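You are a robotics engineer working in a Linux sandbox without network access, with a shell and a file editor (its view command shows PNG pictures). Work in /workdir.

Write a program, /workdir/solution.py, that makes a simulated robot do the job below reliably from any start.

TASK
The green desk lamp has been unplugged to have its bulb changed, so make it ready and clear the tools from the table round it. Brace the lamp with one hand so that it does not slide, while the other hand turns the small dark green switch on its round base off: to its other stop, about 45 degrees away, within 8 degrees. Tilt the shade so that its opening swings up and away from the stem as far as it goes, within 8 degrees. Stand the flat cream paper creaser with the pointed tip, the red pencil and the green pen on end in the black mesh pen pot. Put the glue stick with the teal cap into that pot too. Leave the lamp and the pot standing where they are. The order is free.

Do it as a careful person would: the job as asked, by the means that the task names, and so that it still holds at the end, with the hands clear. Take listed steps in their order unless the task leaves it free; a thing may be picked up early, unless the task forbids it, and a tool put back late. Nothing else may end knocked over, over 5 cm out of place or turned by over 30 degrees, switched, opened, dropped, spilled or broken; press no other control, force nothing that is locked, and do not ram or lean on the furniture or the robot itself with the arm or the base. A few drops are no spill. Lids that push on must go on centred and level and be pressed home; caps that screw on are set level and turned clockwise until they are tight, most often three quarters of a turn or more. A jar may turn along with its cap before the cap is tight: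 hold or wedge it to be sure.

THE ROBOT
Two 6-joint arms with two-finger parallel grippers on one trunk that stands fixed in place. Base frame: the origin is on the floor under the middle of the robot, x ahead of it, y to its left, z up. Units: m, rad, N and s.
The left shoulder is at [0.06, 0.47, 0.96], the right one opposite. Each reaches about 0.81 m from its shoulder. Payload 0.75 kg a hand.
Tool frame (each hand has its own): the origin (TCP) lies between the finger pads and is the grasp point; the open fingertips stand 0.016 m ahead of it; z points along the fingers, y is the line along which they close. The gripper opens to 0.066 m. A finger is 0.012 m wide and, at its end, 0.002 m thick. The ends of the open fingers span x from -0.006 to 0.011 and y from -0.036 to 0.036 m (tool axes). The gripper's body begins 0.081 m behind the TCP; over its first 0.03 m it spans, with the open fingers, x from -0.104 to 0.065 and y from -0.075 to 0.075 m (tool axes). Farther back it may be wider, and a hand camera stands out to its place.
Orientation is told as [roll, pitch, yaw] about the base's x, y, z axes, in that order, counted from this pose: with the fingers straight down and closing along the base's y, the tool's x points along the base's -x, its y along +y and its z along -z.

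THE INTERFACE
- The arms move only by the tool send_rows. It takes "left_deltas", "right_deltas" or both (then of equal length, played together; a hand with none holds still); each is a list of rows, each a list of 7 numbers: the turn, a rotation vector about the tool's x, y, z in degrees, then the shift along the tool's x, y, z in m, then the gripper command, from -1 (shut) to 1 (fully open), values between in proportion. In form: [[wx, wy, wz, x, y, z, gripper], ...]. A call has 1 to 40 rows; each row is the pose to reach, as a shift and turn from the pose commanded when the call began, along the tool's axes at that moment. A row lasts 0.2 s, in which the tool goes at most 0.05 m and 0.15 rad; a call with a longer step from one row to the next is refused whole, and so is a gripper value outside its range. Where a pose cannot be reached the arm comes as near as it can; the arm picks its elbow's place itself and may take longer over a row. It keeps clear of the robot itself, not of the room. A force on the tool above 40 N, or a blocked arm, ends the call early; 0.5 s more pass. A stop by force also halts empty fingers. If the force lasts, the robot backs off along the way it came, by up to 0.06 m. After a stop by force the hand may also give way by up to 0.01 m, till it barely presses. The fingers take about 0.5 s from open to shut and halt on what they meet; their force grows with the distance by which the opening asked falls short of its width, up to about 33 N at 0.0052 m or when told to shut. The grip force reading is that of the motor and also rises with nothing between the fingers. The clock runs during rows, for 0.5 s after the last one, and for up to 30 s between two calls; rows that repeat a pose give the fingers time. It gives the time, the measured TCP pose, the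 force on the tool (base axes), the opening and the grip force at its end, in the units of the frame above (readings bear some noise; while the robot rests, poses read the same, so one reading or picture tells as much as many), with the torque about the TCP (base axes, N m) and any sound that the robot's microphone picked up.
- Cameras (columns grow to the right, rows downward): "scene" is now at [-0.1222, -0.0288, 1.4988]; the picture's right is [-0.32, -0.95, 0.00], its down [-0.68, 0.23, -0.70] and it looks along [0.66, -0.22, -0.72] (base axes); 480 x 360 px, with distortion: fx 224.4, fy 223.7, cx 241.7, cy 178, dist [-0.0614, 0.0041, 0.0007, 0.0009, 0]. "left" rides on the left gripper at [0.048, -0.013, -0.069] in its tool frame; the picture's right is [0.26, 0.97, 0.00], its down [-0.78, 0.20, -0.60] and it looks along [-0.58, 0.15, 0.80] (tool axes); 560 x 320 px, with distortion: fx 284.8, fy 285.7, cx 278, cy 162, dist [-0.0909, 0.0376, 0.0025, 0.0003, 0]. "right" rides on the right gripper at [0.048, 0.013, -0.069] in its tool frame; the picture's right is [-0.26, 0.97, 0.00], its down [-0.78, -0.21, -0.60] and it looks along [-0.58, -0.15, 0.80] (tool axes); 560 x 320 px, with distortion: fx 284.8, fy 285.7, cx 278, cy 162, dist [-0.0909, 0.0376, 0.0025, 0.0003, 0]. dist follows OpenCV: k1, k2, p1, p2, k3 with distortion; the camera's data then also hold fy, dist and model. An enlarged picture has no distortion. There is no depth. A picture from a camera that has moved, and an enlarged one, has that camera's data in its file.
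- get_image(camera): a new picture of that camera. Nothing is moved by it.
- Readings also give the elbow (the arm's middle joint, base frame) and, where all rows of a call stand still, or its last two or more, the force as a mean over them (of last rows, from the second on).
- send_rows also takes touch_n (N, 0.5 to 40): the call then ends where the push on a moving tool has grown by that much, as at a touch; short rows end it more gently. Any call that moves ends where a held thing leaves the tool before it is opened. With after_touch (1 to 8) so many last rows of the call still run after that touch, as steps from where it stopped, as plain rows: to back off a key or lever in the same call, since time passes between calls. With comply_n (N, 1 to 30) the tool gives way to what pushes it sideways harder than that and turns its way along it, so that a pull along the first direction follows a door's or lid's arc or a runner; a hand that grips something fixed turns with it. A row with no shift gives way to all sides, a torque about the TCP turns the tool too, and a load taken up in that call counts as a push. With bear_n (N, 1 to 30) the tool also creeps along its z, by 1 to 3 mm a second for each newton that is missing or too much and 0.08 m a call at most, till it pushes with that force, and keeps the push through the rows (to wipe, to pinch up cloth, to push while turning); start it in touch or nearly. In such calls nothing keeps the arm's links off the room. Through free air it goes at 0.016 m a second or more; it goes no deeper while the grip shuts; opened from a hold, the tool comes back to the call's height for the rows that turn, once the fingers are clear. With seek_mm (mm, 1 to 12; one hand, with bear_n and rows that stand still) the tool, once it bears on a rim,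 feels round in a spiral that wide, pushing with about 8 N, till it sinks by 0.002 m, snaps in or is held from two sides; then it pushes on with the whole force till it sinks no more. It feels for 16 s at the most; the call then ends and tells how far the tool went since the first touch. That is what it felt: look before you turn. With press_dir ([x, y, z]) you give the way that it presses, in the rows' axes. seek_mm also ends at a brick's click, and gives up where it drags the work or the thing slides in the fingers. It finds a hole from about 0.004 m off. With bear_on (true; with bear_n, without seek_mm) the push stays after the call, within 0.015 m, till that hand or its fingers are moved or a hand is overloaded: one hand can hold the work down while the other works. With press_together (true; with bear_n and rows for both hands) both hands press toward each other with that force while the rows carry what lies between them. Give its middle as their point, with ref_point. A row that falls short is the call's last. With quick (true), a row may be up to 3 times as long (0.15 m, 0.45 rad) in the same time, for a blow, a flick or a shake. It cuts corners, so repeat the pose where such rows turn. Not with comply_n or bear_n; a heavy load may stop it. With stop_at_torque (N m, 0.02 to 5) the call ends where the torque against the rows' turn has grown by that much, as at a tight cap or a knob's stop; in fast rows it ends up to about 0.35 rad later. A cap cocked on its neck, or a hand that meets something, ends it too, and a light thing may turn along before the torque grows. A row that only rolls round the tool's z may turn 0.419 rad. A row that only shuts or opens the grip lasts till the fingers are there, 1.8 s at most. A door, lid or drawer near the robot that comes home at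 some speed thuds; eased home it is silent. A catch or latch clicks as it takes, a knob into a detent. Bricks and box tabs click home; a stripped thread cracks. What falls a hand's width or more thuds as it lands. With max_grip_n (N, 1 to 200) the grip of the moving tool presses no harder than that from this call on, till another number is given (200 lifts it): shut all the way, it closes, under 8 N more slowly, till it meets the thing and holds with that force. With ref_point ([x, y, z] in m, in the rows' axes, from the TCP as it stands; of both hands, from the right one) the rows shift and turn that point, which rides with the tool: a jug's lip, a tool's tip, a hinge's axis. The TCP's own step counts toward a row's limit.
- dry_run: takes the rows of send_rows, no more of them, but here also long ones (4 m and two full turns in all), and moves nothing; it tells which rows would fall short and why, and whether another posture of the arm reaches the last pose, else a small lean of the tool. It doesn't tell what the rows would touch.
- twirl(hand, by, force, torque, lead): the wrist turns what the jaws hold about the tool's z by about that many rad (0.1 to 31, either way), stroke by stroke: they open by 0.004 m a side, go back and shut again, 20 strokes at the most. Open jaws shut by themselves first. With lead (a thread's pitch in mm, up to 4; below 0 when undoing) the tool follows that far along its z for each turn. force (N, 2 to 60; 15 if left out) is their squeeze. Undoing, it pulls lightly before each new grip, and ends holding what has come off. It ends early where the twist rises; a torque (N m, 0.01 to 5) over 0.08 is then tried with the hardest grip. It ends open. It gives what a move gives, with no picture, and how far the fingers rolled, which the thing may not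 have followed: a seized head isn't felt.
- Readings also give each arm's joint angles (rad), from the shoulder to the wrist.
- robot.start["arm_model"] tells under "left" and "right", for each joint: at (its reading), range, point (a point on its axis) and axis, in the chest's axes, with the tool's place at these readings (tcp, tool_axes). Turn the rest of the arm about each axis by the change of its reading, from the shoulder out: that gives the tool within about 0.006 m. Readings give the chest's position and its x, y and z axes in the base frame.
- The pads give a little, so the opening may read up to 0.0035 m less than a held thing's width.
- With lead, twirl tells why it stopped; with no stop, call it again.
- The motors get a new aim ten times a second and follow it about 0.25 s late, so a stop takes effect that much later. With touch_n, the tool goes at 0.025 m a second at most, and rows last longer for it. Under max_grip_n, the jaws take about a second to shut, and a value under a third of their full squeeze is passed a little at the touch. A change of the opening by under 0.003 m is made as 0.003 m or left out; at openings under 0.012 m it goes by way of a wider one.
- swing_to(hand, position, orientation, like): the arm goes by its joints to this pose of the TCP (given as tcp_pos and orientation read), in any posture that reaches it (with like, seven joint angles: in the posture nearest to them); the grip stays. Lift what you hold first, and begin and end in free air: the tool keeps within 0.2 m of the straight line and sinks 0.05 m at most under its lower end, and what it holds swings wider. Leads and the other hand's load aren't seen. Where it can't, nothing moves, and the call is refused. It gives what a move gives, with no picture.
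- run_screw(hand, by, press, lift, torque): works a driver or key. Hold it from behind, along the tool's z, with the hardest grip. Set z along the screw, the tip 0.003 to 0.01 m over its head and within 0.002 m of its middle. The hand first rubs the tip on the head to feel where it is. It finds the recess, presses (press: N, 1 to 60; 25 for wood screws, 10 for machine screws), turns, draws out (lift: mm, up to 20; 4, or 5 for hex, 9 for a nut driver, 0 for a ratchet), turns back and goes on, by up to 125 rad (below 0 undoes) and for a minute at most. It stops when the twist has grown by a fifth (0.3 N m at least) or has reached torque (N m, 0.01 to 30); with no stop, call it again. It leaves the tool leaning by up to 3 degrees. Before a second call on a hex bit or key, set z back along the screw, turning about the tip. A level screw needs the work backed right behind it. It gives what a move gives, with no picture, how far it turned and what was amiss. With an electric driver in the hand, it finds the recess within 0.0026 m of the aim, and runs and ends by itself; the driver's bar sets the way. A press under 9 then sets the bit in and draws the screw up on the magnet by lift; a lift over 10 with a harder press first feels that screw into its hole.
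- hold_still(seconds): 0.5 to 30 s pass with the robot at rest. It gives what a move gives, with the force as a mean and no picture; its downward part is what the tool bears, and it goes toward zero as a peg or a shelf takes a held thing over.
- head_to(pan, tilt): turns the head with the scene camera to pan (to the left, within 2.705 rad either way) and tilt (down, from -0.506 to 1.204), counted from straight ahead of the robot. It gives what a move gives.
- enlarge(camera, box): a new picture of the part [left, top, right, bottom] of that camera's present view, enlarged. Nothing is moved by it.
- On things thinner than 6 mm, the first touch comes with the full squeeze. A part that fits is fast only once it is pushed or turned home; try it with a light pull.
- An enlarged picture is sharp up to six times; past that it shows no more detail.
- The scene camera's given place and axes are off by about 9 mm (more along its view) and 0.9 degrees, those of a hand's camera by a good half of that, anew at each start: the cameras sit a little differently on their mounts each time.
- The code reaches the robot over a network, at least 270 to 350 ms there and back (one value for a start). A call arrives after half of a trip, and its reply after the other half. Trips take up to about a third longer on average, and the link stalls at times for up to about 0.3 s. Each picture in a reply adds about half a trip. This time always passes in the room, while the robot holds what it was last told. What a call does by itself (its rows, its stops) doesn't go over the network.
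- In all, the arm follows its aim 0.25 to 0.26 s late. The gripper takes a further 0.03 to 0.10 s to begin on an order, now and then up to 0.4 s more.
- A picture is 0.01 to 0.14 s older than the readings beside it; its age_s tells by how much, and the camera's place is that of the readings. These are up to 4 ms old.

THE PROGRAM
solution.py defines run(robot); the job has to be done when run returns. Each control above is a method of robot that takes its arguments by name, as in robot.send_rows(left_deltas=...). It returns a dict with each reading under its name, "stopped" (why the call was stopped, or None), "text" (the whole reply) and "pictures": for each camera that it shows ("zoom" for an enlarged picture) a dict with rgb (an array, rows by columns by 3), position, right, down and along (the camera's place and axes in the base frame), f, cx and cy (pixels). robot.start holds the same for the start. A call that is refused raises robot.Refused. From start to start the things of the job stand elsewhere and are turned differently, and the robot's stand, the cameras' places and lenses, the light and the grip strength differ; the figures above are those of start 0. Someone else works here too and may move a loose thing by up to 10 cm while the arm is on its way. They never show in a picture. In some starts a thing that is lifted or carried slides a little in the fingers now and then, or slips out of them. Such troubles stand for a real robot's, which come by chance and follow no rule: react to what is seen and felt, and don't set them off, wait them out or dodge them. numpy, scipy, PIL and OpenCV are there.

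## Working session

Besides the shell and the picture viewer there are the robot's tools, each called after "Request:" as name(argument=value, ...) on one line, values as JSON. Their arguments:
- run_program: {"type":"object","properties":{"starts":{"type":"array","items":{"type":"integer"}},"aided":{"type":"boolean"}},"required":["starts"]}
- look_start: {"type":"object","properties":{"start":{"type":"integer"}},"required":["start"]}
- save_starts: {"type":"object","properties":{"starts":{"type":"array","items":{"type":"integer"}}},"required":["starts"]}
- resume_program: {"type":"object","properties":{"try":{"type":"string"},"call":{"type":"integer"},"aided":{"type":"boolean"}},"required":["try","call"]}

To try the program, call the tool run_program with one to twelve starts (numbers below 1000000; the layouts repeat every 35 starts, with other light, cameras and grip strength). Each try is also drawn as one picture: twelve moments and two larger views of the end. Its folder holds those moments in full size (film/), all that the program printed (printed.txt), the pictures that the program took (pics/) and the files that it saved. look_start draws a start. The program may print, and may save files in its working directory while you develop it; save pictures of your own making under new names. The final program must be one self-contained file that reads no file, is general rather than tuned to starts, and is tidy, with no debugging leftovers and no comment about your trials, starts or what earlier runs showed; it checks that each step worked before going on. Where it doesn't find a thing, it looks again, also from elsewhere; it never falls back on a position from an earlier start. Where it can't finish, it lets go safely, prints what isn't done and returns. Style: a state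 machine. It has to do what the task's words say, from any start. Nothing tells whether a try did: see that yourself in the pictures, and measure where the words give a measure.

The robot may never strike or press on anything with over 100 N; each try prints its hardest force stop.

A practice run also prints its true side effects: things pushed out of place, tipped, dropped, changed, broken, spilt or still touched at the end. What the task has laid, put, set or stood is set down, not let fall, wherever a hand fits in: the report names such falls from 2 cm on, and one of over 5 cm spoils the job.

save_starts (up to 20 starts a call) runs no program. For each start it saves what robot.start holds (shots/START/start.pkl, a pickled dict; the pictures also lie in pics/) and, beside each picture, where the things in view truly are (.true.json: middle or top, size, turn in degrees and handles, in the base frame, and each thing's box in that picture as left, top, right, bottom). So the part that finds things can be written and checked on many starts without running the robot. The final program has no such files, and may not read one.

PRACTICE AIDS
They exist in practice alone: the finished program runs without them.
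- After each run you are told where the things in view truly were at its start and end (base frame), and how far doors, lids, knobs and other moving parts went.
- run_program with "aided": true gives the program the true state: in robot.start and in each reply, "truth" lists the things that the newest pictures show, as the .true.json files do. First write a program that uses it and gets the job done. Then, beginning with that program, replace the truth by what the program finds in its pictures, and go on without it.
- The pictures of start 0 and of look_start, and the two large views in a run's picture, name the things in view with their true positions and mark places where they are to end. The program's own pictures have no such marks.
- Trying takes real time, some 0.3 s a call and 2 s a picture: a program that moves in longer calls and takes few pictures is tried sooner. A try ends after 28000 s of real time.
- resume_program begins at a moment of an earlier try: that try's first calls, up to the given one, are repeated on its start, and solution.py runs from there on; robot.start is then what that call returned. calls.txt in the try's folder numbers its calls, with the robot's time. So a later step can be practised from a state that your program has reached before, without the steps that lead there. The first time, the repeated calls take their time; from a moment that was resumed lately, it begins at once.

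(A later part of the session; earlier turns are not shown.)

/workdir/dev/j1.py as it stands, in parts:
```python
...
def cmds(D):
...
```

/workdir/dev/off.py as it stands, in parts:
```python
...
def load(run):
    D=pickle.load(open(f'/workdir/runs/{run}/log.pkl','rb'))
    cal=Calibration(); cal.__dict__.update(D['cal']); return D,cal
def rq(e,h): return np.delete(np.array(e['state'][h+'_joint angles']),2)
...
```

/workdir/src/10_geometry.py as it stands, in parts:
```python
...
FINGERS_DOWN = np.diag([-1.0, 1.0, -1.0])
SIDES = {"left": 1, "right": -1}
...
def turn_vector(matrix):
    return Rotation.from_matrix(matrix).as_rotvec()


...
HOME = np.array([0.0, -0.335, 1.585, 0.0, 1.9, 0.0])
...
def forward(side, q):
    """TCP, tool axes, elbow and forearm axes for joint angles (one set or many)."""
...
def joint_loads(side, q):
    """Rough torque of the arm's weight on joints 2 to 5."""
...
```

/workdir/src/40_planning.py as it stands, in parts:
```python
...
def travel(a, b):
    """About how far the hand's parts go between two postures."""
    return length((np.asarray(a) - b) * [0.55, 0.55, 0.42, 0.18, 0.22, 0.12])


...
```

```bash
cd /workdir && for f in dev/rec.py dev/e5.py dev/off.py dev/fake.py dev/p1.py dev/j1.py dev/j2.py mont.py truth.py; do echo "#### $f"; cat $f; done; cat runs/009_start3/printed.txt | head -50; ls runs/009_start3
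```

```text
#### dev/rec.py


# ---- development recorder
import pickle, time
LOG = []
TRUTH = {}
NOTES = []
def note(*a):
    s = ' '.join(np.array2string(x, precision=4, suppress_small=True) if isinstance(x, np.ndarray) else (f'{x:.4f}' if isinstance(x, float) else str(x)) for x in a)
    NOTES.append(s)
_call = Rig.call
def _logged(self, control, **kw):
    r = _call(self, control, **kw)
    for t in r.get('truth', []): TRUTH[t['name']] = t
    LOG.append(dict(control=control, kw=kw, reply=r, state={k: v for k, v in self.state.items() if k not in ('pictures', 'text')},
                    cal=(self.calibration.state.copy(), {k: v.copy() for k, v in self.calibration.play.items()})))
    if r.get('stopped'): note('#%d STOPPED' % len(LOG), r['stopped'])
    return r
Rig.call = _logged
def dump(rig, **extra):
    open('notes.txt', 'w').write('\n'.join(NOTES) + '\n')
    pickle.dump(dict(log=LOG, start=rig.robot.start, cal=rig.calibration.__dict__, truth=TRUTH, overview=rig.overview, **extra), open('log.pkl', 'wb'))
_reg = Calibration.register
def _register(self, side, q, *a):
    b = forward(side, q + self.joint_errors(side, q))[0]; ok = _reg(self, side, q, *a)
    note('#%d look' % len(LOG), side, ok, (forward(side, q + self.joint_errors(side, q))[0] - b) * 1000); return ok
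Calibration.register = _register
_follow = Arm.follow
def _flw(self, w, *a, **k):
    r = _follow(self, w, *a, **k)
    note('#%d %s miss' % (len(LOG), self.name[0]), ((self.pose()[0] - forward(self.side, np.array(w)[-1])[0]) * 1000).round(1), 'F', self.rig.state[self.name + '_ft_force'], 'op', self.opening()); return r
Arm.follow = _flw
#### dev/e5.py
def run(robot):
    job=Job(robot); rig=job.rig; L=job.lamp
    def tr(n): return TRUTH.get(n,{}).get('now')
    try:
        job.calibrate(); note('lamp',L.parameters(),TRUTH.get('green desk lamp'))
        p=job.desk.plan_braced_push('switch'); note('plan',p.merit,p.push.arm.name,p.push.offsets,p.push.overlaps)
        job.brace(p.brace); note('stem',p.brace.arm.opening())
        job.push(p.push,'switch')
        views,shift=job.sight_lamp(p.push.arm,'switch'); e=L.measure('switch',views,0.002); note('switch',np.degrees(L.angles['switch']),e,tr('lamp switch'),shift)
        p.brace.arm.set_opening(0.045)
        for a in (p.push.arm,p.brace.arm): job.withdraw(a)
        job.survey(); note('lamp',L.parameters(),TRUTH.get('green desk lamp'))
        p=best_of([x for a in job.arms for x in job.desk.push_plans(a,'shade')],'no'); note('plan',p.merit,p.arm.name,p.offsets)
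        job.push(p,'shade')
        L.angles['shade']=0.
        views,shift=job.sight_lamp(p.arm,'shade'); e=L.measure('shade',views,0.005); note('shade',np.degrees(L.angles['shade']),e,tr('lamp shade'),shift)
        job.withdraw(p.arm)
        v=rig.close_up(ring(L.part_frame('shade')[0]-.05*UP,.13)); e=L.measure('shade',[v],0.005); note('shade',np.degrees(L.angles['shade']),e,tr('lamp shade'))
    finally: dump(rig)
#### dev/off.py
import sys,glob,pickle,time; sys.path.insert(0,'/workdir')
from mont import mont
exec('\n'.join(open(f).read() for f in sorted(glob.glob('/workdir/src/[1-9]*.py'))))
np.set_printoptions(precision=3,suppress=True,linewidth=200)
def load(run):
    D=pickle.load(open(f'/workdir/runs/{run}/log.pkl','rb'))
    cal=Calibration(); cal.__dict__.update(D['cal']); return D,cal
def rq(e,h): return np.delete(np.array(e['state'][h+'_joint angles']),2)
def hand_pics(D):
    for k,e in enumerate(D['log']):
        if e['control']=='get_image' and e['kw']['camera'] in SIDES: h=e['kw']['camera']; yield k,e,h,e['reply']['pictures'][h]
def recal(run,verbose=True):
    """replay calibration offline"""
    D,old=load(run); cal=Calibration(); cal.mount=old.mount
    T=TableMap([cal.scene_view(t) for t in D['tiles']]); done=set(); V=[]; prev=None; msg=[]
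    for k,e,h,p in hand_pics(D):
        s=SIDES[h]; q=rq(e,h)
        if s not in done: cal.fit_fingertips(s,[p]); done.add(s)
        if prev is not None and np.abs(q-prev).max()<1e-3: continue
        prev=q
        clear=View(p,*cal.camera_in_tool(s)).hide(finger_solids(e['state'][h+'_opening'])).clear
        b=forward(s,q+cal.joint_errors(s,q))[0]
        ok=cal.register(s,q,p,clear,T,D['overview']); a=forward(s,q+cal.joint_errors(s,q))[0]
        msg.append(f"{h[0]}:{length(a-b)*1000:.1f}" if ok else h[0]+':FAIL'); V.append((s,q,p,clear,cal.play[s].copy(),ok))
    if verbose: print(run,' '.join(msg))
    return D,cal,[View(p,*cal.hand_pose(s,q,None,pl),c) for s,q,p,c,pl,ok in V]
def cached():
    C=pickle.load(open('/workdir/dev/recal.pkl','rb'))
    for r,(c,V) in C.items():
        D,cal=load(r); cal.__dict__.update(c)
        yield r,D,cal,[View(*v) for v in V]
def truth0(D):
    T={t['name']:t for t in D['start']['truth']}
    for e in D['log'][:14]:
        for t in e['reply'].get('truth',[]): T.setdefault(t['name'],t)
    for k,t in D['truth'].items(): T.setdefault(k,t)
    return T
def draw(view,outline,origin,axes,im=None,col=(255,0,255),k=1):
    im=cv2.resize(view.rgb[...,::-1].copy(),None,fx=k,fy=k,interpolation=cv2.INTER_CUBIC) if im is None else im
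    p,t,o=(outline[:,j:j+3]@axes.T for j in(0,3,6)); p=p+origin; r=unit(p-view.position)
    a=unit(np.cross(t,r)+o-r*(o*r).sum(-1,keepdims=True)+1e-9)
    for u in view.project(p+a*outline[:,9:10]): cv2.circle(im,tuple(np.round(((u+.5)*k-.5)*16).clip(-1e6,1e6).astype(int).tolist()),14,col,-1,cv2.LINE_AA,4)
    return im
def crop(im,view,p,size,out=240,k=1):
    u=(view.project(np.array(p))+.5)*k-.5; s=size*view.focal[0]*k/max((p-view.position)@view.axes[:,2],.01)
    return cv2.warpAffine(im,np.float32([[2*s/out,0,u[0]-s],[0,2*s/out,u[1]-s]]),(out,out),flags=cv2.INTER_LINEAR|cv2.WARP_INVERSE_MAP)
def zooms(D,cal): return [cal.scene_view(e['reply']['pictures']['zoom']) for e in D['log'] if e['control']=='enlarge']
def drawlamp(v,L,k=1):
    im=draw(v,L.BODY,*L.frame(),k=k)
    for p in L.OUTLINES: draw(v,L.OUTLINES[p],*L.part_frame(p),im,k=k)
    return im
def showclutter(M,C):
    h=(C.taken*np.arange(1,C.taken.shape[2]+1)).max(2)*5; h=cv2.resize(h.astype(np.float32),M.rgb.shape[1::-1],interpolation=cv2.INTER_NEAREST)
    im=(M.rgb[...,::-1]*.6).astype(np.uint8); col=cv2.applyColorMap((h*1.5).clip(0,255).astype(np.uint8),cv2.COLORMAP_JET); im[h>0]=col[h>0]
    return im[::-1,::-1][60:660,100:-50]
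#### dev/fake.py
from off import *
import truth as TR
def fake(s):
    T=TR.truth(s); robot=SimpleNamespace(start=TR.start(s)); rig=Rig(robot); rig.state=dict(rig.state)
    for h in SIDES: rig.state[h+'_joint angles']=list(np.insert(HOME,2,0))
    rig.table=SimpleNamespace(position=np.array([-.12,-.03,1.5]))
    d=Desk(rig); L=T['green desk lamp']; d.lamp.place=np.r_[L['centre'][:2],np.radians(L['yaw']-90)]
    d.pot.centre=at_height(T['pen pot']['centre'],TABLE); d.clutter=SimpleNamespace(distance=lambda p:np.ones(p.shape[:-1]))
    for t in d.tools:
        tt=T.get(t.name.replace('paper creaser','bone folder'))
        if tt is None: continue
        c,a=t.resting(np.array([[*tt['centre'][:2],np.radians(tt['yaw'])]]),t.stands); t.centre,t.axes=c[0],a[0]; d.front=min(d.front,t.centre[0])
    return d,T
def att(R): 
    z=R[:,2]; return f"az{np.degrees(bearing(z)):.0f} tilt{np.degrees(np.arccos(np.clip(-z[2],-1,1))):.0f}"
#### dev/p1.py
from fake import *
for s in map(int,sys.argv[1:]):
    d,T=fake(s); d.tools[0].centre=None; msg=f"{s} {d.lamp.place[:2]} yaw{T['green desk lamp']['yaw']:.0f}"
    for part in('switch','shade'):
        t=time.time()
        try: p=d.plan_braced_push(part); msg+=f" | {p.push.arm.name[0]} {p.push.merit:.1f} {att(p.push.axes)} br {p.brace.merit:.1f} {att(p.brace.axes)} tot {p.merit:.1f}"
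        except Trouble as e: msg+=' | NONE'
        msg+=f' t{time.time()-t:.0f}'; d.lamp.angles[part]=0
    print(msg,flush=True)
#### dev/j1.py
from off import *
def cmds(D):
    C={h:np.delete(np.array(D['start'][h+'_joint angles']),2) for h in SIDES}; prev=dict(C); out=[]
    for k,e in enumerate(D['log']):
        if e['control']!='send_rows': continue
        for h,s in SIDES.items():
            rows=e['kw'].get(h+'_deltas')
            if rows is None: continue
            p,R=forward(s,C[h])[:2]; rows=np.array(rows); q,_=inverse(s,p+rows[:,3:6]@R.T,R@turn(np.radians(rows[:,:3])))
            out.append((k+1,h,C[h],q,prev[h],rq(e,h))); C[h]=q[-1]; prev[h]=rq(e,h)
    return out
if __name__=='__main__':
    D,cal=load(sys.argv[1])
    for k,h,c0,q,r0,r1 in cmds(D):
        if k>=int(sys.argv[2]) and k<=int(sys.argv[3]): print(k,h[0],len(q),'dcmd',((q[-1]-c0)*1000).round(0),'dq',((r1-r0)*1000).round(0),'q-c',((r1-q[-1])*1000).round(0))
#### dev/j2.py
from j1 import *
import os
def jac(s,q):
    p,R=forward(s,q)[:2]; P,RR=forward(s,q+1e-6*np.eye(6))[:2]
    return np.c_[(P-p),turn_vector(RR@R.T)].T/1e-6
for r in sorted(os.listdir('/workdir/runs')):
    if r[:3] not in('007','009'): continue
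    D,cal=load(r); C=cmds(D)
    for h,s in SIDES.items():
        E=[];TQ=[];LD=[];DIR=[]
        for k,hh,c0,q,r0,r1 in C:
            if hh!=h or travel(r1,HOME)<.08: continue
            st=D['log'][k-1]['state']; TQ.append(jac(s,r1).T@np.r_[st[h+'_ft_force'],st[h+'_torque']]); E.append(r1-q[-1]); LD.append(np.r_[0,joint_loads(s,r1),0])
        E,TQ,LD=map(np.array,(E,TQ,LD))
        if r[:3]=='009':
            for j in range(6):
                A=np.c_[TQ[:,j],LD[:,j],np.ones(len(E))]; c=np.linalg.lstsq(A,E[:,j],rcond=None)[0]
                print(r,h,j+1,'k %.0f sag/Nm %.4f off %.4f rms %.4f'%(1/c[0],c[1],c[2],(A@c-E[:,j]).std()),'tq',TQ[:,j].round(1)[:14],'load',LD[:,j].min().round(1),LD[:,j].max().round(1))
D,cal=load('009_start3'); d=[]
for k,e,h,p in hand_pics(D):
    st=e['state']; R=Rotation.from_euler('xyz',st[h+'_orientation']).as_matrix()@FINGERS_DOWN
    d.append(length(st[h+'_tcp_pos']+R@cal.mount[SIDES[h]][0]-p['position'])*1000)
print(np.round(d,1))
#### mont.py
import cv2,numpy as np,sys,os
def mont(files,out,cols=3,scale=1.0,label=True,gain=1.0):
    ims=[]
    for f in files:
        im=cv2.imread(f) if isinstance(f,str) else f.copy()
        if gain!=1: im=np.clip(255*(im/255.)**(1/gain),0,255).astype(np.uint8)
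        if scale!=1: im=cv2.resize(im,None,fx=scale,fy=scale,interpolation=cv2.INTER_AREA if scale<1 else cv2.INTER_CUBIC)
        if label and isinstance(f,str): cv2.putText(im,os.path.basename(f)[:-4],(3,14),0,0.5,(0,255,255),1)
        ims.append(im)
    h=max(i.shape[0] for i in ims); w=max(i.shape[1] for i in ims)
    rows=(len(ims)+cols-1)//cols
    o=np.zeros((rows*h,cols*w,3),np.uint8)
    for k,i in enumerate(ims): o[k//cols*h:k//cols*h+i.shape[0],k%cols*w:k%cols*w+i.shape[1]]=i
    cv2.imwrite(out,o)
if __name__=='__main__':
    mont(sys.argv[4:],sys.argv[1],int(sys.argv[2]),float(sys.argv[3]),gain=float(os.environ.get('G',1)))
#### truth.py
import json,pickle
def truth(s):
    T={}
    for c in ['scene','left','right']:
        for t in json.load(open(f'/workdir/shots/{s}/pics/000_{c}.true.json'))['things']: T[t['name']]=t
    return T
def start(s): return pickle.load(open(f'/workdir/shots/{s}/start.pkl','rb'))
Traceback (most recent call last):
  File "solution.py", line 1458, in run
    views,shift=job.sight_lamp(p.arm,'shade'); e=L.measure('shade',views,0.005); note('shade',np.degrees(L.angles['shade']),e,tr('lamp shade'),shift)
                ~~~~~~~~~~~~~~^^^^^^^^^^^^^^^
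  File "solution.py", line 1382, in sight_lamp
    raise Trouble("the lamp has been moved")
<run_path>.Trouble: the lamp has been moved
calls.txt
film
film.png
log.pkl
notes.txt
pics
printed.txt
solution.py
```

```bash
cd /workdir && cat runs/009_start3/notes.txt | cut -c1-260; python3 - <<'E'
import pickle
D=pickle.load(open('/workdir/runs/009_start3/log.pkl','rb'))
for k,t in D['truth'].items(): print(k,t)
print(D['log'][20]['reply'].get('text'))
E
```

```text
#1 l miss [-2.  -0.3  5.1] F [11.4, 0.1, 12.7] op 0.0660
#2 r miss [-3.6 -3.4  5. ] F [10.9, 1.3, 10.4] op 0.0660
#15 l miss [ 0.3  0.3 -0.5] F [2.4, -0.1, 5.8] op 0.0660
#17 look 1 True [-6.6231  3.5458  0.3071]
#18 l miss [ 0.9  1.2 -4.3] F [4.8, -1.6, 6.1] op 0.0660
#19 look 1 True [0.9556 0.1998 3.5249]
#20 l miss [-3.9  2.2 -3.6] F [1.2, -0.5, 4.8] op 0.0660
#21 look 1 True [ 0.7823  0.5214 -0.0518]
#22 l miss [-3.5 -1.3  4.2] F [12.7, -1.6, 9.6] op 0.0660
#23 r miss [-0.8  2.4  0.2] F [3.7, 0.7, 6.2] op 0.0660
#25 look -1 True [-1.3933  1.3579 -0.1249]
#26 r miss [-1.5  1.4 -1.8] F [0.6, 0.9, 5.5] op 0.0660
#27 look -1 True [ 2.975  -3.0125 -0.002 ]
#29 r miss [-0.6 -1.   1.6] F [13.0, 13.2, -0.7] op 0.0660
#30 look -1 True [-0.3064 -0.5688 -0.7551]
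#31 r miss [-3.9 -3.9  0.8] F [12.0, 0.9, 8.9] op 0.0660
lamp [ 0.5047 -0.0438 -1.6056  0.6201  0.7854] {'name': 'green desk lamp', 'centre': [0.506, -0.047, 0.939], 'size': [0.171, 0.171, 0.379], 'yaw': -2.0, 'tilt': 0, 'foot_top_z': [0.75, 1.129]}
plan 6.1060 right [0. 0.] 0.0020
#35 l miss [ 2.4  0.4 -8.3] F [-16.3, 11.9, 7.3] op 0.0450
#36 look 1 False [0. 0. 0.]
#38 l miss [ 0.   0.9 -4.1] F [-16.9, 14.2, 7.8] op 0.0450
#39 l miss [-2.5 -2.1  1. ] F [-17.6, 14.2, 7.6] op 0.0450
#40 l miss [ 0.3  0.7 -5.9] F [16.5, -11.9, -7.1] op 0.0450
#41 l miss [-2.7 -0.6 -3.7] F [-5.6, 3.6, -5.2] op 0.0450
stem 0.0090
#44 r miss [-3.6  8.  -2.4] F [-11.5, -10.5, 2.9] op 0.0000
#45 look -1 True [ 0.6373 -2.2513 -0.8854]
#47 r miss [-1.3  2.2 -0.8] F [-11.5, -11.7, 3.1] op 0.0000
#48 r miss [ 1.5 -0.3 -0.7] F [13.5, 12.5, -6.4] op 0.0000
#49 r miss [ 1.3 -1.3 -1.6] F [14.2, 11.0, -6.3] op 0.0000
#50 r miss [ 1.2 -1.4 -0.8] F [14.7, 12.1, -6.5] op 0.0000
#51 r miss [0.3 1.4 2.7] F [2.3, 5.6, 3.8] op 0.0000
#52 r miss [-2.   0.  -1.2] F [-11.1, -10.3, 1.5] op 0.0000
#53 r miss [-1.9 -0.9 -1.4] F [12.1, 10.5, -6.2] op 0.0000
#54 look -1 True [-1.3969  0.3148  1.7944]
switch 1.9454 1.1664 -0.0000 [-0.0026 -0.002  -0.0035]
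#57 r miss [-4.8 -3.7  3.1] F [0.3, 1.4, -8.2] op 0.0000
#58 l miss [ 0.1  2.6 -3.2] F [17.5, -12.2, -11.0] op 0.0450
#59 l miss [-8.  -3.1  5.7] F [12.7, -1.6, 10.4] op 0.0450
lamp [ 0.5017 -0.0433 -1.6058  0.6201  0.034 ] {'name': 'green desk lamp', 'centre': [0.503, -0.047, 0.939], 'size': [0.171, 0.171, 0.379], 'yaw': -2.0, 'tilt': 0, 'foot_top_z': [0.75, 1.129]}
plan 0.6627 right [-0.03  0.  ]
#64 r miss [-5.8  8.9 -1. ] F [2.3, 5.9, 3.0] op 0.0000
#65 look -1 False [0. 0. 0.]
#68 r miss [0.3 2.7 2.8] F [-9.6, -16.4, 2.2] op 0.0000
#69 r miss [0.3 0.  0.1] F [2.7, 4.0, 4.6] op 0.0000
#71 r miss [-2.2  4.2 -5.9] F [6.2, 16.8, -9.3] op 0.0000
#72 r miss [-1.9  1.5  0. ] F [-5.5, -13.6, 4.3] op 0.0000
#73 r miss [-1.1  0.1 -0.2] F [8.6, 13.5, -6.7] op 0.0000
#74 look -1 False [0. 0. 0.]
green desk lamp {'name': 'green desk lamp', 'centre': [0.504, -0.065, 0.939], 'size': [0.171, 0.171, 0.379], 'yaw': 10.0, 'tilt': 0, 'foot_top_z': [0.75, 1.129]}
lamp switch {'name': 'lamp switch', 'centre': [0.435, -0.104, 0.782], 'moves': 'turns', 'axis': [-0.91, 0.42, -0.01], 'pivot': [0.441, -0.09, 0.774], 'now': -0.0, 'shut_open': [0.0, 45.0]}
lamp shade {'name': 'lamp shade', 'centre': [0.53, -0.102, 1.064], 'moves': 'turns', 'axis': [0.98, 0.18, 0.02], 'pivot': [0.504, -0.065, 1.125], 'now': -2.8, 'shut_open': [-35.0, 20.0]}
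bone folder {'name': 'bone folder', 'centre': [0.485, -0.286, 0.752], 'size': [0.17, 0.022, 0.005], 'yaw': -107.0, 'tilt': 0, 'foot_top_z': [0.75, 0.755]}
pen pot {'name': 'pen pot', 'centre': [0.496, 0.248, 0.799], 'size': [0.08, 0.08, 0.098], 'yaw': 10.0, 'tilt': 0, 'foot_top_z': [0.75, 0.848]}
pencil {'name': 'pencil', 'centre': [0.299, 0.256, 0.754], 'size': [0.172, 0.008, 0.008], 'yaw': 87.0, 'tilt': 0, 'foot_top_z': [0.75, 0.758]}
pen {'name': 'pen', 'centre': [0.383, 0.096, 0.755], 'size': [0.142, 0.012, 0.01], 'yaw': -28.0, 'tilt': 0, 'foot_top_z': [0.75, 0.76]}
glue stick {'name': 'glue stick', 'centre': [0.337, -0.059, 0.798], 'size': [0.025, 0.024, 0.097], 'yaw': -98.0, 'tilt': 0, 'foot_top_z': [0.75, 0.847]}
rose picture panel {'name': 'rose picture panel', 'centre': [0.651, 0.5, 0.753], 'size': [0.106, 0.14, 0.001], 'yaw': -165.0, 'tilt': 0, 'foot_top_z': [0.752, 0.754]}
gold stud {'name': 'gold stud', 'centre': [0.651, 0.121, 0.754], 'size': [0.008, 0.008, 0.004], 'yaw': -90.0, 'tilt': 0, 'foot_top_z': [0.752, 0.756]}
ivory paper rosebud {'name': 'ivory paper rosebud', 'centre': [0.706, 0.224, 0.757], 'size': [0.02, 0.019, 0.01], 'yaw': -12.0, 'tilt': 0, 'foot_top_z': [0.752, 0.762]}
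green desk lamp cord {'name': 'green desk lamp cord', 'centre': [0.616, 0.037, 0.763], 'corners': [[0.74, 0.007, 0.782], [0.53, 0.058, 0.755], [0.509, 0.021, 0.76], [0.74, 0.007, 0.782]], 'top_z': 0.782}
small pale pink paper rose {'name': 'small pale pink paper rose', 'centre': [0.716, 0.199, 0.759], 'size': [0.027, 0.027, 0.014], 'yaw': 89.0, 'tilt': 0, 'foot_top_z': [0.752, 0.766]}
pale pink paper rosebud {'name': 'pale pink paper rosebud', 'centre': [0.739, 0.208, 0.758], 'size': [0.02, 0.019, 0.011], 'yaw': 155.0, 'tilt': 0, 'foot_top_z': [0.752, 0.763]}
tacky glue bottle {'name': 'tacky glue bottle', 'centre': [0.67, -0.32, 0.815], 'size': [0.042, 0.042, 0.131], 'yaw': -90.0, 'tilt': 0, 'foot_top_z': [0.75, 0.881]}
paper glue bottle {'name': 'paper glue bottle', 'centre': [0.67, -0.4, 0.806], 'size': [0.034, 0.034, 0.113], 'yaw': -90.0, 'tilt': 0, 'foot_top_z': [0.75, 0.863]}
eraser {'name': 'eraser', 'centre': [0.7, -0.185, 0.756], 'size': [0.062, 0.022, 0.012], 'yaw': -70.0, 'tilt': 0, 'foot_top_z': [0.75, 0.762]}
hot glue gun {'name': 'hot glue gun', 'centre': [0.854, -0.266, 0.77], 'size': [0.176, 0.112, 0.028], 'yaw': 90.0, 'tilt': 0, 'foot_top_z': [0.756, 0.784]}
green desk lamp plug {'name': 'green desk lamp plug', 'centre': [0.771, 0.006, 0.771], 'size': [0.036, 0.04, 0.043], 'yaw': -91.0, 'tilt': 2, 'foot_top_z': [0.749, 0.794]}
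glazed drip tile {'name': 'glazed drip tile', 'centre': [0.85, -0.25, 0.753], 'size': [0.2, 0.15, 0.006], 'yaw': -90.0, 'tilt': 0, 'foot_top_z': [0.75, 0.756]}
medium pale pink paper rose {'name': 'medium pale pink paper rose', 'centre': [0.76, 0.216, 0.76], 'size': [0.028, 0.029, 0.015], 'yaw': -117.0, 'tilt': 0, 'foot_top_z': [0.752, 0.767]}
red nozzle cap {'name': 'red nozzle cap', 'centre': [0.814, 0.124, 0.756], 'size': [0.012, 0.014, 0.028], 'yaw': 102.0, 'tilt': 96, 'foot_top_z': [0.749, 0.764]}
bag of pale pink roses {'name': 'bag of pale pink roses', 'centre': [0.777, 0.208, 0.758], 'corners': [[0.874, 0.154, 0.754], [0.83, 0.288, 0.753], [0.691, 0.232, 0.756], [0.711, 0.156, 0.752]], 'top_z': 0.779}
glue gun switch {'name': 'glue gun switch', 'centre': [0.815, -0.295, 0.786], 'moves': 'slides', 'axis': [0.0, 1.0, 0.0], 'now': 0.0, 'shut_open': [0.0, 0.007]}
taken
```

View /workdir/runs/009_start3/film.png

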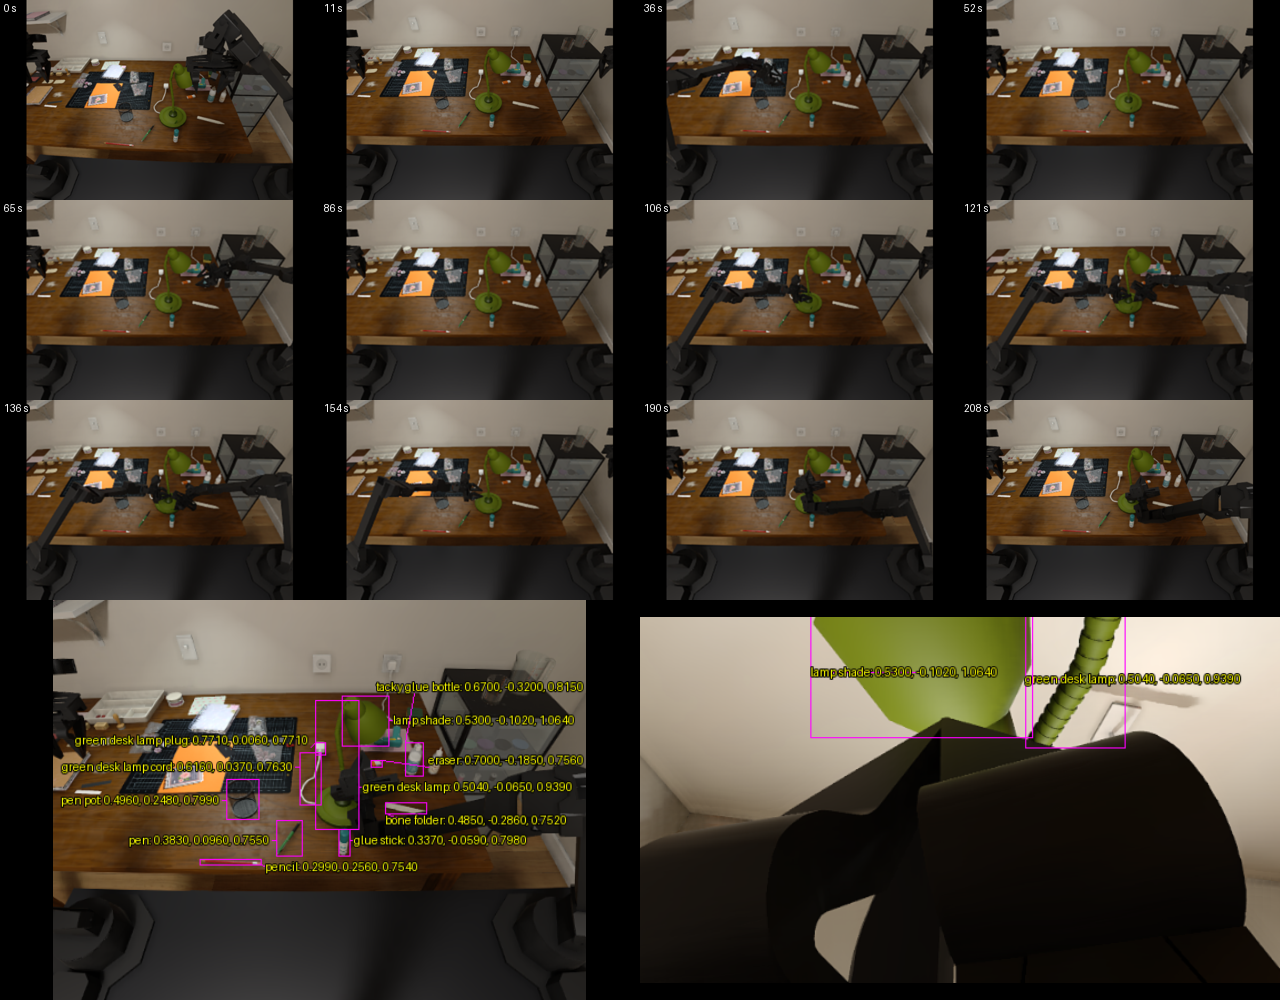

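```bash
cd /workdir/dev && cat > j3.py <<'E'
from j1 import *
D,cal=load('009_start3')
last={h:None for h in SIDES}
for k,e in enumerate(D['log']):
    if e['control'] not in('send_rows','head_to','hold_still'): continue
    for h in SIDES:
        q=rq(e,h); t=e['state']['clock']
        if e['kw'].get(h+'_deltas') is not None: last[h]=(q,t,0); continue
        if last[h] and last[h][2]<3:
            print(k+1,h[0],'dt %.1f'%(t-last[h][1]),((q-last[h][0])*1000).round(0),e['state'][h+'_ft_force']); last[h]=(*last[h][:2],last[h][2]+1)
for k,h,c0,q,r0,r1 in cmds(D):
    print(k,h[0],len(q),'dcmd',((q[-1]-c0)*1000).round(0),'dq',((r1-r0)*1000).round(0),'q-c',((r1-q[-1])*1000).round(0),joint_loads(SIDES[h],r1).round(1))
E
python3 j3.py
```

```text
2 l dt 7.4 [ 2. -2.  4.  0. -2.  0.] [8.2, 0.5, 6.0]
3 l dt 8.9 [ 2. -4.  4.  0. -2.  0.] [6.5, 0.0, 4.7]
3 r dt 1.5 [0. 0. 1. 0. 0. 0.] [9.5, 0.4, 9.3]
15 r dt 16.7 [-2. -3.  6.  0. -2. -2.] [5.7, 1.3, 2.4]
18 r dt 26.9 [-2. -5.  6.  0. -4. -2.] [4.1, 0.2, 1.6]
23 l dt 3.6 [ 0. -1.  1.  0.  1.  0.] [10.6, -1.7, 6.9]
26 l dt 13.2 [-2. -3.  5.  0.  1.  0.] [6.9, -0.1, 2.5]
28 l dt 23.7 [-2. -7.  7.  0.  3.  0.] [4.8, 0.4, 2.2]
34 r dt 8.0 [ 0. -4.  3.  2.  2.  0.] [8.0, 0.3, 3.8]
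35 r dt 15.1 [-1. -6.  5.  2.  4.  0.] [5.0, -0.7, 2.9]
38 r dt 20.5 [-1. -6.  5.  2.  4.  0.] [4.5, 1.0, 2.0]
43 l dt 2.4 [0. 0. 2. 0. 0. 0.] [7.9, -4.7, -3.9]
44 l dt 8.3 [ 2. -2.  2.  0. -2.  0.] [4.6, -2.6, -3.3]
47 l dt 13.0 [ 2. -2.  4.  0. -2.  0.] [4.0, -1.4, -2.5]
56 r dt 4.1 [ 0. -3.  4.  0.  1.  0.] [9.3, 9.8, -6.4]
57 l dt 5.3 [ 0. -1. -4.  0.  0.  0.] [0.5, -0.2, -4.8]
58 r dt 4.0 [ 0. -2. -3.  0.  2. -2.] [1.5, 1.3, -6.4]
59 r dt 11.3 [-1. -3. -7. -2.  2. -2.] [2.7, 0.9, -0.9]
62 l dt 8.5 [-2. -2.  5.  0.  2.  2.] [7.3, -0.9, 3.7]
63 l dt 17.6 [-2. -5.  5.  0.  4.  2.] [5.2, -1.0, 2.2]
64 l dt 21.6 [-2. -5.  7.  0.  4.  2.] [4.1, 0.5, 1.4]
1 l 6 dcmd [  -2.  -84.  187.    2. -142.   10.] dq [   1.  -68.  180.    0. -141.    8.] q-c [ 3. 16. -7. -2.  1. -2.] [2.3 3.1 0.  0. ]
2 r 32 dcmd [-1042.  -668.   929.    -7.  -301. -1045.] dq [-1066.  -656.   926.    14.  -298. -1059.] q-c [-24.  12.  -3.  21.   3. -14.] [ 2.2  3.1 -0.   0. ]
15 l 13 dcmd [ 393.  408.  296.  163. -450.  218.] dq [ 388.  384.  297.  156. -449.  218.] q-c [-2. -8. -6. -9.  2. -2.] [ 4.2  3.  -0.1 -0.1]
18 l 26 dcmd [ 114.  404. -359.  678. -712. 1600.] dq [ 113.  412. -363.  666. -710. 1610.] q-c [ -4.  -1. -10. -20.   4.   8.] [ 6.7  3.4 -0.3  0.1]
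20 l 31 dcmd [  452.   176.  -506.  -830.   770. -1695.] dq [  456.   176.  -496.  -817.   764. -1695.] q-c [-0. -1. -1. -7. -1.  8.] [ 7.3  3.3 -0.   0. ]
22 l 26 dcmd [-967. -981.  562.   11.  378. -161.] dq [-965. -964.  559.   16.  376. -169.] q-c [ 2. 16. -4. -2. -3.  0.] [ 2.3  3.1 -0.   0. ]
23 r 13 dcmd [ 404.  408.  296.  156. -453.  242.] dq [ 421.  388.  293.  142. -449.  246.] q-c [ -7.  -8.  -6.   7.   7. -10.] [ 4.2  3.  -0.1 -0.1]
26 r 23 dcmd [-106.  304. -189.  765. -581. 1445.] dq [ -96.  307. -189.  759. -579. 1449.] q-c [ 3. -5. -6.  2.  9. -6.] [ 6.   3.2 -0.4  0. ]
28 r 40 dcmd [  621.    -2.  -534.  -931.   230. -2272.] dq [  621.    -4.  -537.  -932.   216. -2269.] q-c [  3.  -7. -10.   1.  -5.  -4.] [6.4 3.6 0.  0.4]
29 r 11 dcmd [-145.  -51.  353.   29.  249.  394.] dq [-148.  -22.  359.   33.  248.  387.] q-c [  0.  23.  -3.   5.  -6. -10.] [ 5.9  3.2 -0.  -0. ]
31 r 24 dcmd [-783. -644.   67.    2.  581.  269.] dq [-807. -658.   77.   12.  579.  255.] q-c [-24.   8.   6.  15.  -8. -24.] [ 2.3  3.1 -0.  -0. ]
34 l 4 dcmd [-0.  0. -0.  0.  0.  0.] dq [ -2. -10.   7.   0.   3.   0.] q-c [-0.  6.  3. -2.  0.  0.] [ 2.3  3.1 -0.   0. ]
35 l 31 dcmd [  595.  1245.  -221.  1703. -1091. -2172.] dq [  590.  1244.  -224.  1683. -1089. -2159.] q-c [ -6.   5.   0. -22.   2.  13.] [ 7.8  3.  -0.4 -0.3]
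38 l 14 dcmd [  87.  130. -228.  -35.  -74.  132.] dq [  89.  124. -220.  -32.  -84.  127.] q-c [ -4.  -1.   8. -19.  -7.   8.] [ 8.3  3.2 -0.3 -0.3]
39 l 3 dcmd [ -1.  -1.  -2.  15.  25. -22.] dq [  0.   4. -12.   7.  28. -12.] q-c [ -3.   4.  -1. -27.  -4.  19.] [ 8.4  3.2 -0.4 -0.3]
40 l 3 dcmd [ -0. -34.  25.   2. -27.   0.] dq [  0.   2.  12.  11. -26.  -7.] q-c [ -3.  40. -14. -19.  -4.  11.] [ 8.3  3.2 -0.3 -0.3]
41 l 3 dcmd [  0.  -5. -21. -13.  23.  14.] dq [  0.   0.  -7. -18.  18.  16.] q-c [ -3.  44.  -0. -23.  -9.  13.] [ 8.3  3.2 -0.4 -0.3]
42 l 4 dcmd [-0.  0.  0.  0.  0. -0.] dq [-2. -2.  0.  0. -2. -2.] q-c [ -5.  42.  -0. -23. -11.  11.] [ 8.3  3.2 -0.4 -0.3]
43 r 4 dcmd [ 0.  0.  0. -0. -0.  0.] dq [-1. -7.  5.  2.  4.  0.] q-c [-25.   1.  11.  17.  -4. -24.] [ 2.2  3.1 -0.  -0. ]
44 r 25 dcmd [  710.   888.   -14.   493. -1258.   627.] dq [  731.   879.   -15.   491. -1246.   639.] q-c [ -4.  -7.  10.  14.   7. -12.] [ 6.7  3.1 -0.2  0.2]
47 r 10 dcmd [ 30. 127. -66.  19. -71. -27.] dq [ 31. 126. -65.  12. -72. -16.] q-c [-3. -8. 10.  8.  6. -1.] [ 7.1  3.  -0.2  0.2]
48 r 3 dcmd [-12. -36.  21.   3.   1.   0.] dq [-7.  0.  0.  2.  0. -3.] q-c [  2.  28. -11.   7.   5.  -4.] [ 7.1  3.  -0.2  0.2]
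49 r 3 dcmd [ 1. -2.  2.  1. -0. 14.] dq [ 0.  0.  2. -6.  0. 17.] q-c [  1.  30. -11.   0.   5.  -1.] [ 7.1  3.  -0.2  0.2]
50 r 3 dcmd [  0.  -2.   1.  -0.   0. -24.] dq [  0.  -2.   1.   0.   0. -16.] q-c [  1.  30. -11.   0.   5.   6.] [ 7.1  3.  -0.2  0.2]
51 r 25 dcmd [ -15.  -12.  174.  133. -100. -157.] dq [ -14.  -50.  173.  147.  -98. -176.] q-c [  2.  -8. -11.  15.   8. -13.] [ 6.7  2.8 -0.1  0.1]
52 r 4 dcmd [ 10.  -5. -42. -40.  38.  52.] dq [  4.   0. -21. -42.  25.  56.] q-c [-4. -3. 10. 12. -5. -8.] [ 6.7  2.8 -0.1  0.1]
53 r 12 dcmd [ -46. -187.  114.  -37.   64.   16.] dq [ -39. -154.   98.  -37.   63.   12.] q-c [  2.  30.  -6.  13.  -6. -12.] [ 6.2  2.9 -0.2  0.1]
56 l 4 dcmd [ 0.  0.  0.  0.  0. -0.] dq [ 2. -4.  2.  7.  7. -5.] q-c [ -3.  38.   2. -16.  -4.   6.] [ 8.3  3.2 -0.4 -0.3]
57 r 22 dcmd [-679. -768. -219. -584. 1334. -518.] dq [-705. -789. -194. -572. 1333. -520.] q-c [-23.   9.  19.  24.  -8. -14.] [ 2.3  3.1 -0.  -0. ]
58 l 15 dcmd [ -81. -150.  249.   48.   78. -131.] dq [ -80. -141.  236.   46.   80. -126.] q-c [ -1.  47. -11. -18.  -3.  12.] [ 7.8  3.  -0.4 -0.3]
59 l 32 dcmd [ -587. -1199.   211. -1722.  1064.  2188.] dq [ -585. -1236.   218. -1702.  1061.  2169.] q-c [ 1. 11. -4.  2. -5. -7.] [ 2.2  3.1 -0.   0. ]
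62 r 4 dcmd [ 0.  0. -0.  0.  0.  0.] dq [-1. -5. -8. -2.  4. -2.] q-c [-24.   4.  11.  22.  -4. -16.] [ 2.3  3.1 -0.   0. ]
63 r 40 dcmd [ 1244.   986.  -374. -1875.  -550.  1489.] dq [ 1267.   972.  -390. -1890.  -541.  1507.] q-c [ -1. -10.  -6.   7.   5.   2.] [ 7.4  3.4  0.6 -0.2]
64 r 15 dcmd [ -46.   81.  388. -152.  111.  490.] dq [ -40.   89.  381. -157.  101.  481.] q-c [  5.  -2. -12.   2.  -5.  -7.] [ 7.1  2.8  0.4 -0.4]
68 r 10 dcmd [-103.    9. -121.  -40. -122.  -65.] dq [-107.    5. -100.  -38. -114.  -54.] q-c [ 2. -6.  9.  5.  3.  4.] [ 7.4  3.   0.5 -0.4]
69 r 3 dcmd [-0.  0. 25. 12. 21. -1.] dq [ 0.  4.  2.  8. 11. -3.] q-c [  2.  -2. -14.   1.  -6.   2.] [ 7.3  3.   0.5 -0.4]
70 r 40 dcmd [ -62. -236.  274.  -66.  -27.   99.] dq [ -56. -199.  279.  -57.  -21.   89.] q-c [ 8. 35. -9. 10.  0. -8.] [ 6.5  2.9  0.4 -0.5]
71 r 5 dcmd [-2. -6.  6. -1. -1.  1.] dq [ 0. -5.  4.  0.  0.  0.] q-c [  9.  36. -11.  11.   1.  -9.] [ 6.5  2.9  0.4 -0.5]
72 r 6 dcmd [ 23.  87. -72.  19.  26. -20.] dq [ 12.  45. -53.   8.  19.  -9.] q-c [-2. -6.  8.  0. -6.  2.] [ 6.7  2.9  0.4 -0.4]
73 r 11 dcmd [105. -87. 162.  64. 112.  54.] dq [103. -52. 142.  65. 115.  45.] q-c [ -4.  29. -12.   2.  -3.  -6.] [ 6.2  2.6  0.4 -0.5]
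```

```bash
cd /workdir/dev && cat > j4.py <<'E'
from j1 import *
import os
R=[]
for r in sorted(os.listdir('/workdir/runs')):
    if r[:3] not in('007','009'): continue
    D,cal=load(r)
    for k,h,c0,q,r0,r1 in cmds(D):
        if travel(r1,HOME)<.1 or len(q)<6: continue
        if not np.allclose(q[-1],q[-2],atol=1e-5): continue
        if r[:3]=='009' and k in(51,70,71): continue
        d=np.zeros(6)
        for j in range(6):
            back=q[-1,j]-q[::-1,j]; i=np.flatnonzero(np.abs(back)>.05)
            if len(i) and np.all(np.diff(back[:i[0]+1])*np.sign(back[i[0]])>-1e-4): d[j]=np.sign(back[i[0]])
        R.append((r,h,d,(r1-q[-1])*1000,np.r_[0,joint_loads(SIDES[h],r1),0],r1))
for j in range(6):
    S=[x for x in R if x[2][j]]
    A=np.array([[1,x[4][j],-x[2][j],-x[2][j]*abs(x[4][j])] for x in S]); y=np.array([x[3][j] for x in S])
    c=np.linalg.solve(A.T@A+np.diag([1e-3,1e-2,1e-3,1e-2]),A.T@y); res=y-A@c
    print(j+1,len(S),c.round(2),'rms',res.std().round(1),'load',A[:,1].min().round(1),A[:,1].max().round(1))
    print('   ',' '.join(f"{r[4:]}{h[0]}:{np.mean([e for e,x in zip(res,S) if x[0]==r and x[1]==h] or [0]):.0f}/{np.mean([-e*x[2][j] for e,x in zip(res,S) if x[0]==r and x[1]==h] or [0]):.0f}" for r in sorted({x[0] for x in R}) for h in SIDES))
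E
python3 j4.py
```

```text
1 49 [-0.75  0.    2.46  0.  ] rms 2.2 load 0.0 0.0
    start11l:1/-1 start11r:0/-0 start15l:-2/2 start15r:-1/1 start26l:1/-1 start26r:-1/1 start27l:1/-1 start27r:1/-1 start30l:0/-0 start30r:0/-0 start4l:3/-3 start4r:-1/1 start3l:-0/-1 start3r:-0/1
2 39 [-3.4   2.87 10.84  1.19] rms 3.9 load 3.6 8.3
    start11l:2/2 start11r:-2/-2 start15l:-7/3 start15r:-0/2 start26l:-1/2 start26r:-3/-0 start27l:2/-3 start27r:4/3 start30l:2/1 start30r:3/-2 start4l:3/-3 start4r:0/-0 start3l:3/0 start3r:-3/-1
3 51 [-34.11  11.17  -6.74   4.66] rms 2.9 load 2.6 3.4
    start11l:-1/1 start11r:1/-1 start15l:3/-3 start15r:3/-3 start26l:-1/1 start26r:-0/0 start27l:-2/2 start27r:0/-0 start30l:-2/2 start30r:-2/2 start4l:1/-1 start4r:-1/1 start3l:-1/-1 start3r:1/0
4 11 [-5.07 12.83 -0.27  0.24] rms 10.9 load -0.4 0.4
    start11l:0/0 start11r:-7/7 start15l:0/0 start15r:0/0 start26l:0/0 start26r:0/0 start27l:0/0 start27r:0/0 start30l:0/0 start30r:-14/14 start4l:0/0 start4r:0/0 start3l:-7/6 start3r:10/-9
5 51 [  0.61   5.39   6.06 -10.45] rms 3.1 load -0.5 0.3
    start11l:-2/-2 start11r:2/2 start15l:-1/-1 start15r:-1/-1 start26l:1/1 start26r:2/2 start27l:-0/-0 start27r:1/1 start30l:-1/-1 start30r:4/4 start4l:-1/-1 start4r:-2/-2 start3l:-1/-3 start3r:0/2
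6 36 [3.72 0.   5.74 0.  ] rms 6.9 load 0.0 0.0
    start11l:7/2 start11r:-1/2 start15l:-8/-9 start15r:2/4 start26l:9/-1 start26r:-12/-2 start27l:-0/-2 start27r:4/1 start30l:5/3 start30r:9/-9 start4l:2/-7 start4r:0/2 start3l:4/-3 start3r:-7/5
```

```bash
cd /workdir/dev && cat > j5.py <<'E'
from j1 import *
D,cal=load('009_start3')
for k,h,c0,q,r0,r1 in cmds(D):
    if len(q)<10: continue
    st=D['log'][k-1]['state']; R=Rotation.from_euler('xyz',st[h+'_orientation']).as_matrix()@FINGERS_DOWN
    p,A=forward(SIDES[h],r1)[:2]; pc,Ac=forward(SIDES[h],q[-1])[:2]
    print(k,h[0],'fk',((st[h+'_tcp_pos']-p)*1000).round(1),(turn_vector(R@A.T)*1000).round(0),'read-cmd',((p-pc)*1000).round(0),(turn_vector(A@Ac.T)*1000).round(0),r1.round(2))
print(D['start']['right_joint angles'],D['start']['left_joint angles'],D['start']['right_tcp_pos'],D['start']['right_orientation'])
E
python3 j5.py
```

```text
2 r fk [ 0.3  0.1 -0. ] [ 0. -0. -0.] read-cmd [ 2. -2. -2.] [20. 12. -3.] [-0.03 -0.36  1.59  0.02  1.89 -0.02]
15 l fk [-0.2 -0.1 -0.2] [-1.  1.  1.] read-cmd [2. 2. 4.] [  2. -15.  -3.] [0.39 0.03 1.88 0.15 1.44 0.22]
18 l fk [ 0.1 -0.3  1.1] [-2. -0.  0.] read-cmd [3. 2. 2.] [ 10. -10.  -2.] [0.5  0.44 1.52 0.82 0.73 1.83]
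20 l fk [0.3 0.1 0.5] [-2. -1.  2.] read-cmd [1. 1. 1.] [ 2. -8.  7.] [0.96 0.62 1.02 0.   1.5  0.14]
22 l fk [ 0.4 -0.1  0.2] [-0. -2.  1.] read-cmd [ 4. -0. -3.] [ 2.  9. -1.] [-0.   -0.35  1.58  0.02  1.87 -0.03]
23 r fk [ 0.6 -0.2  0.2] [ 0. -3. -0.] read-cmd [ 1. -0.  4.] [12. -4.  1.] [0.39 0.03 1.88 0.16 1.44 0.22]
26 r fk [ 0.  -0.5  0.2] [ 1.  1. -1.] read-cmd [-1.  2.  5.] [ 5. -9. 13.] [0.3  0.34 1.69 0.92 0.87 1.67]
28 r fk [-0.2  0.6 -0.4] [ 1.  1. -1.] read-cmd [-1.  2.  8.] [ 16. -14.   6.] [ 0.92  0.33  1.15 -0.01  1.08 -0.6 ]
29 r fk [ 0.3 -0.1 -0.1] [ 1. -0. -1.] read-cmd [ 1.  2. -9.] [-6. 13.  9.] [ 0.77  0.31  1.51  0.02  1.33 -0.21]
31 r fk [-0.5  0.5  0.5] [ 1. -1.  1.] read-cmd [ 3. -3. -4.] [14.  5.  5.] [-0.04 -0.35  1.59  0.03  1.91  0.05]
35 l fk [ 0.2 -0.1  0.3] [-2.  0. -1.] read-cmd [-0.  3. -5.] [14.  8. -5.] [ 0.58  0.89  1.36  1.7   0.79 -2.19]
38 l fk [-0.  -0.   0.7] [-1.  1.  1.] read-cmd [ 1.  4. -5.] [20.  2.  2.] [ 0.67  1.01  1.14  1.67  0.7  -2.06]
44 r fk [ 0.3 -0.3  0.1] [-1. -2.  0.] read-cmd [-2. -2.  1.] [ 4. 10.  2.] [0.69 0.52 1.58 0.52 0.67 0.69]
47 r fk [ 0.2 -0.   0.2] [-1. -2. -1.] read-cmd [-2. -2.  1.] [ 1. 11. -4.] [0.72 0.65 1.52 0.54 0.6  0.67]
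51 r fk [ 0.1 -0.2  0.4] [ 1.  0. -2.] read-cmd [2. 5. 8.] [18. -7.  7.] [0.7  0.6  1.69 0.68 0.5  0.49]
53 r fk [-0.3  0.  -0.1] [-0.  1. -2.] read-cmd [ -1.   2. -12.] [-7. 14.  3.] [0.67 0.44 1.77 0.6  0.58 0.56]
57 r fk [-0.3 -0.  -0.2] [-0. -0. -1.] read-cmd [ 2. -1. -7.] [23. 19. -1.] [-0.04 -0.34  1.57  0.03  1.92  0.04]
58 l fk [0.2 0.2 0.2] [-1.  0.  1.] read-cmd [ -2.   2. -28.] [32. 32. -4.] [ 0.59  0.87  1.37  1.72  0.81 -2.2 ]
59 l fk [ 0.1 -0.2 -0.5] [-1.  0. -1.] read-cmd [ 4. -1. -1.] [-2.  1. -9.] [ 0.01 -0.36  1.59  0.02  1.87 -0.03]
63 r fk [ 0.1 -0.4 -0.2] [1. 0. 1.] read-cmd [ 0. -3.  7.] [20. -1. -7.] [ 1.23  0.62  1.18 -1.86  1.38  1.54]
64 r fk [ 0.2 -0.2 -0.6] [-1. -0. -1.] read-cmd [-1.  4.  4.] [6. 0. 5.] [ 1.19  0.71  1.56 -2.02  1.48  2.03]
68 r fk [-0.6  0.2 -0.8] [0. 1. 2.] read-cmd [-1. -2.  0.] [ 4.  2. -3.] [ 1.08  0.72  1.46 -2.06  1.37  1.97]
70 r fk [-0.5  0.4  0.1] [-0. -1.  1.] read-cmd [  0.   6. -17.] [-26.  20.  -1.] [ 1.03  0.52  1.74 -2.11  1.36  2.06]
73 r fk [-0.3  0.3  0.1] [-0. -1.  1.] read-cmd [  3.   3. -11.] [-22.  11.  -5.] [ 1.14  0.51  1.83 -2.04  1.49  2.09]
[1.038, 0.298, 0.0, 0.661, 0.003, 2.192, 1.038] [0.002, -0.286, 0.0, 1.403, -0.002, 2.033, -0.003] [0.2568, -0.1346, 1.2015] [-0.007, 0.007, 0.002]
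```

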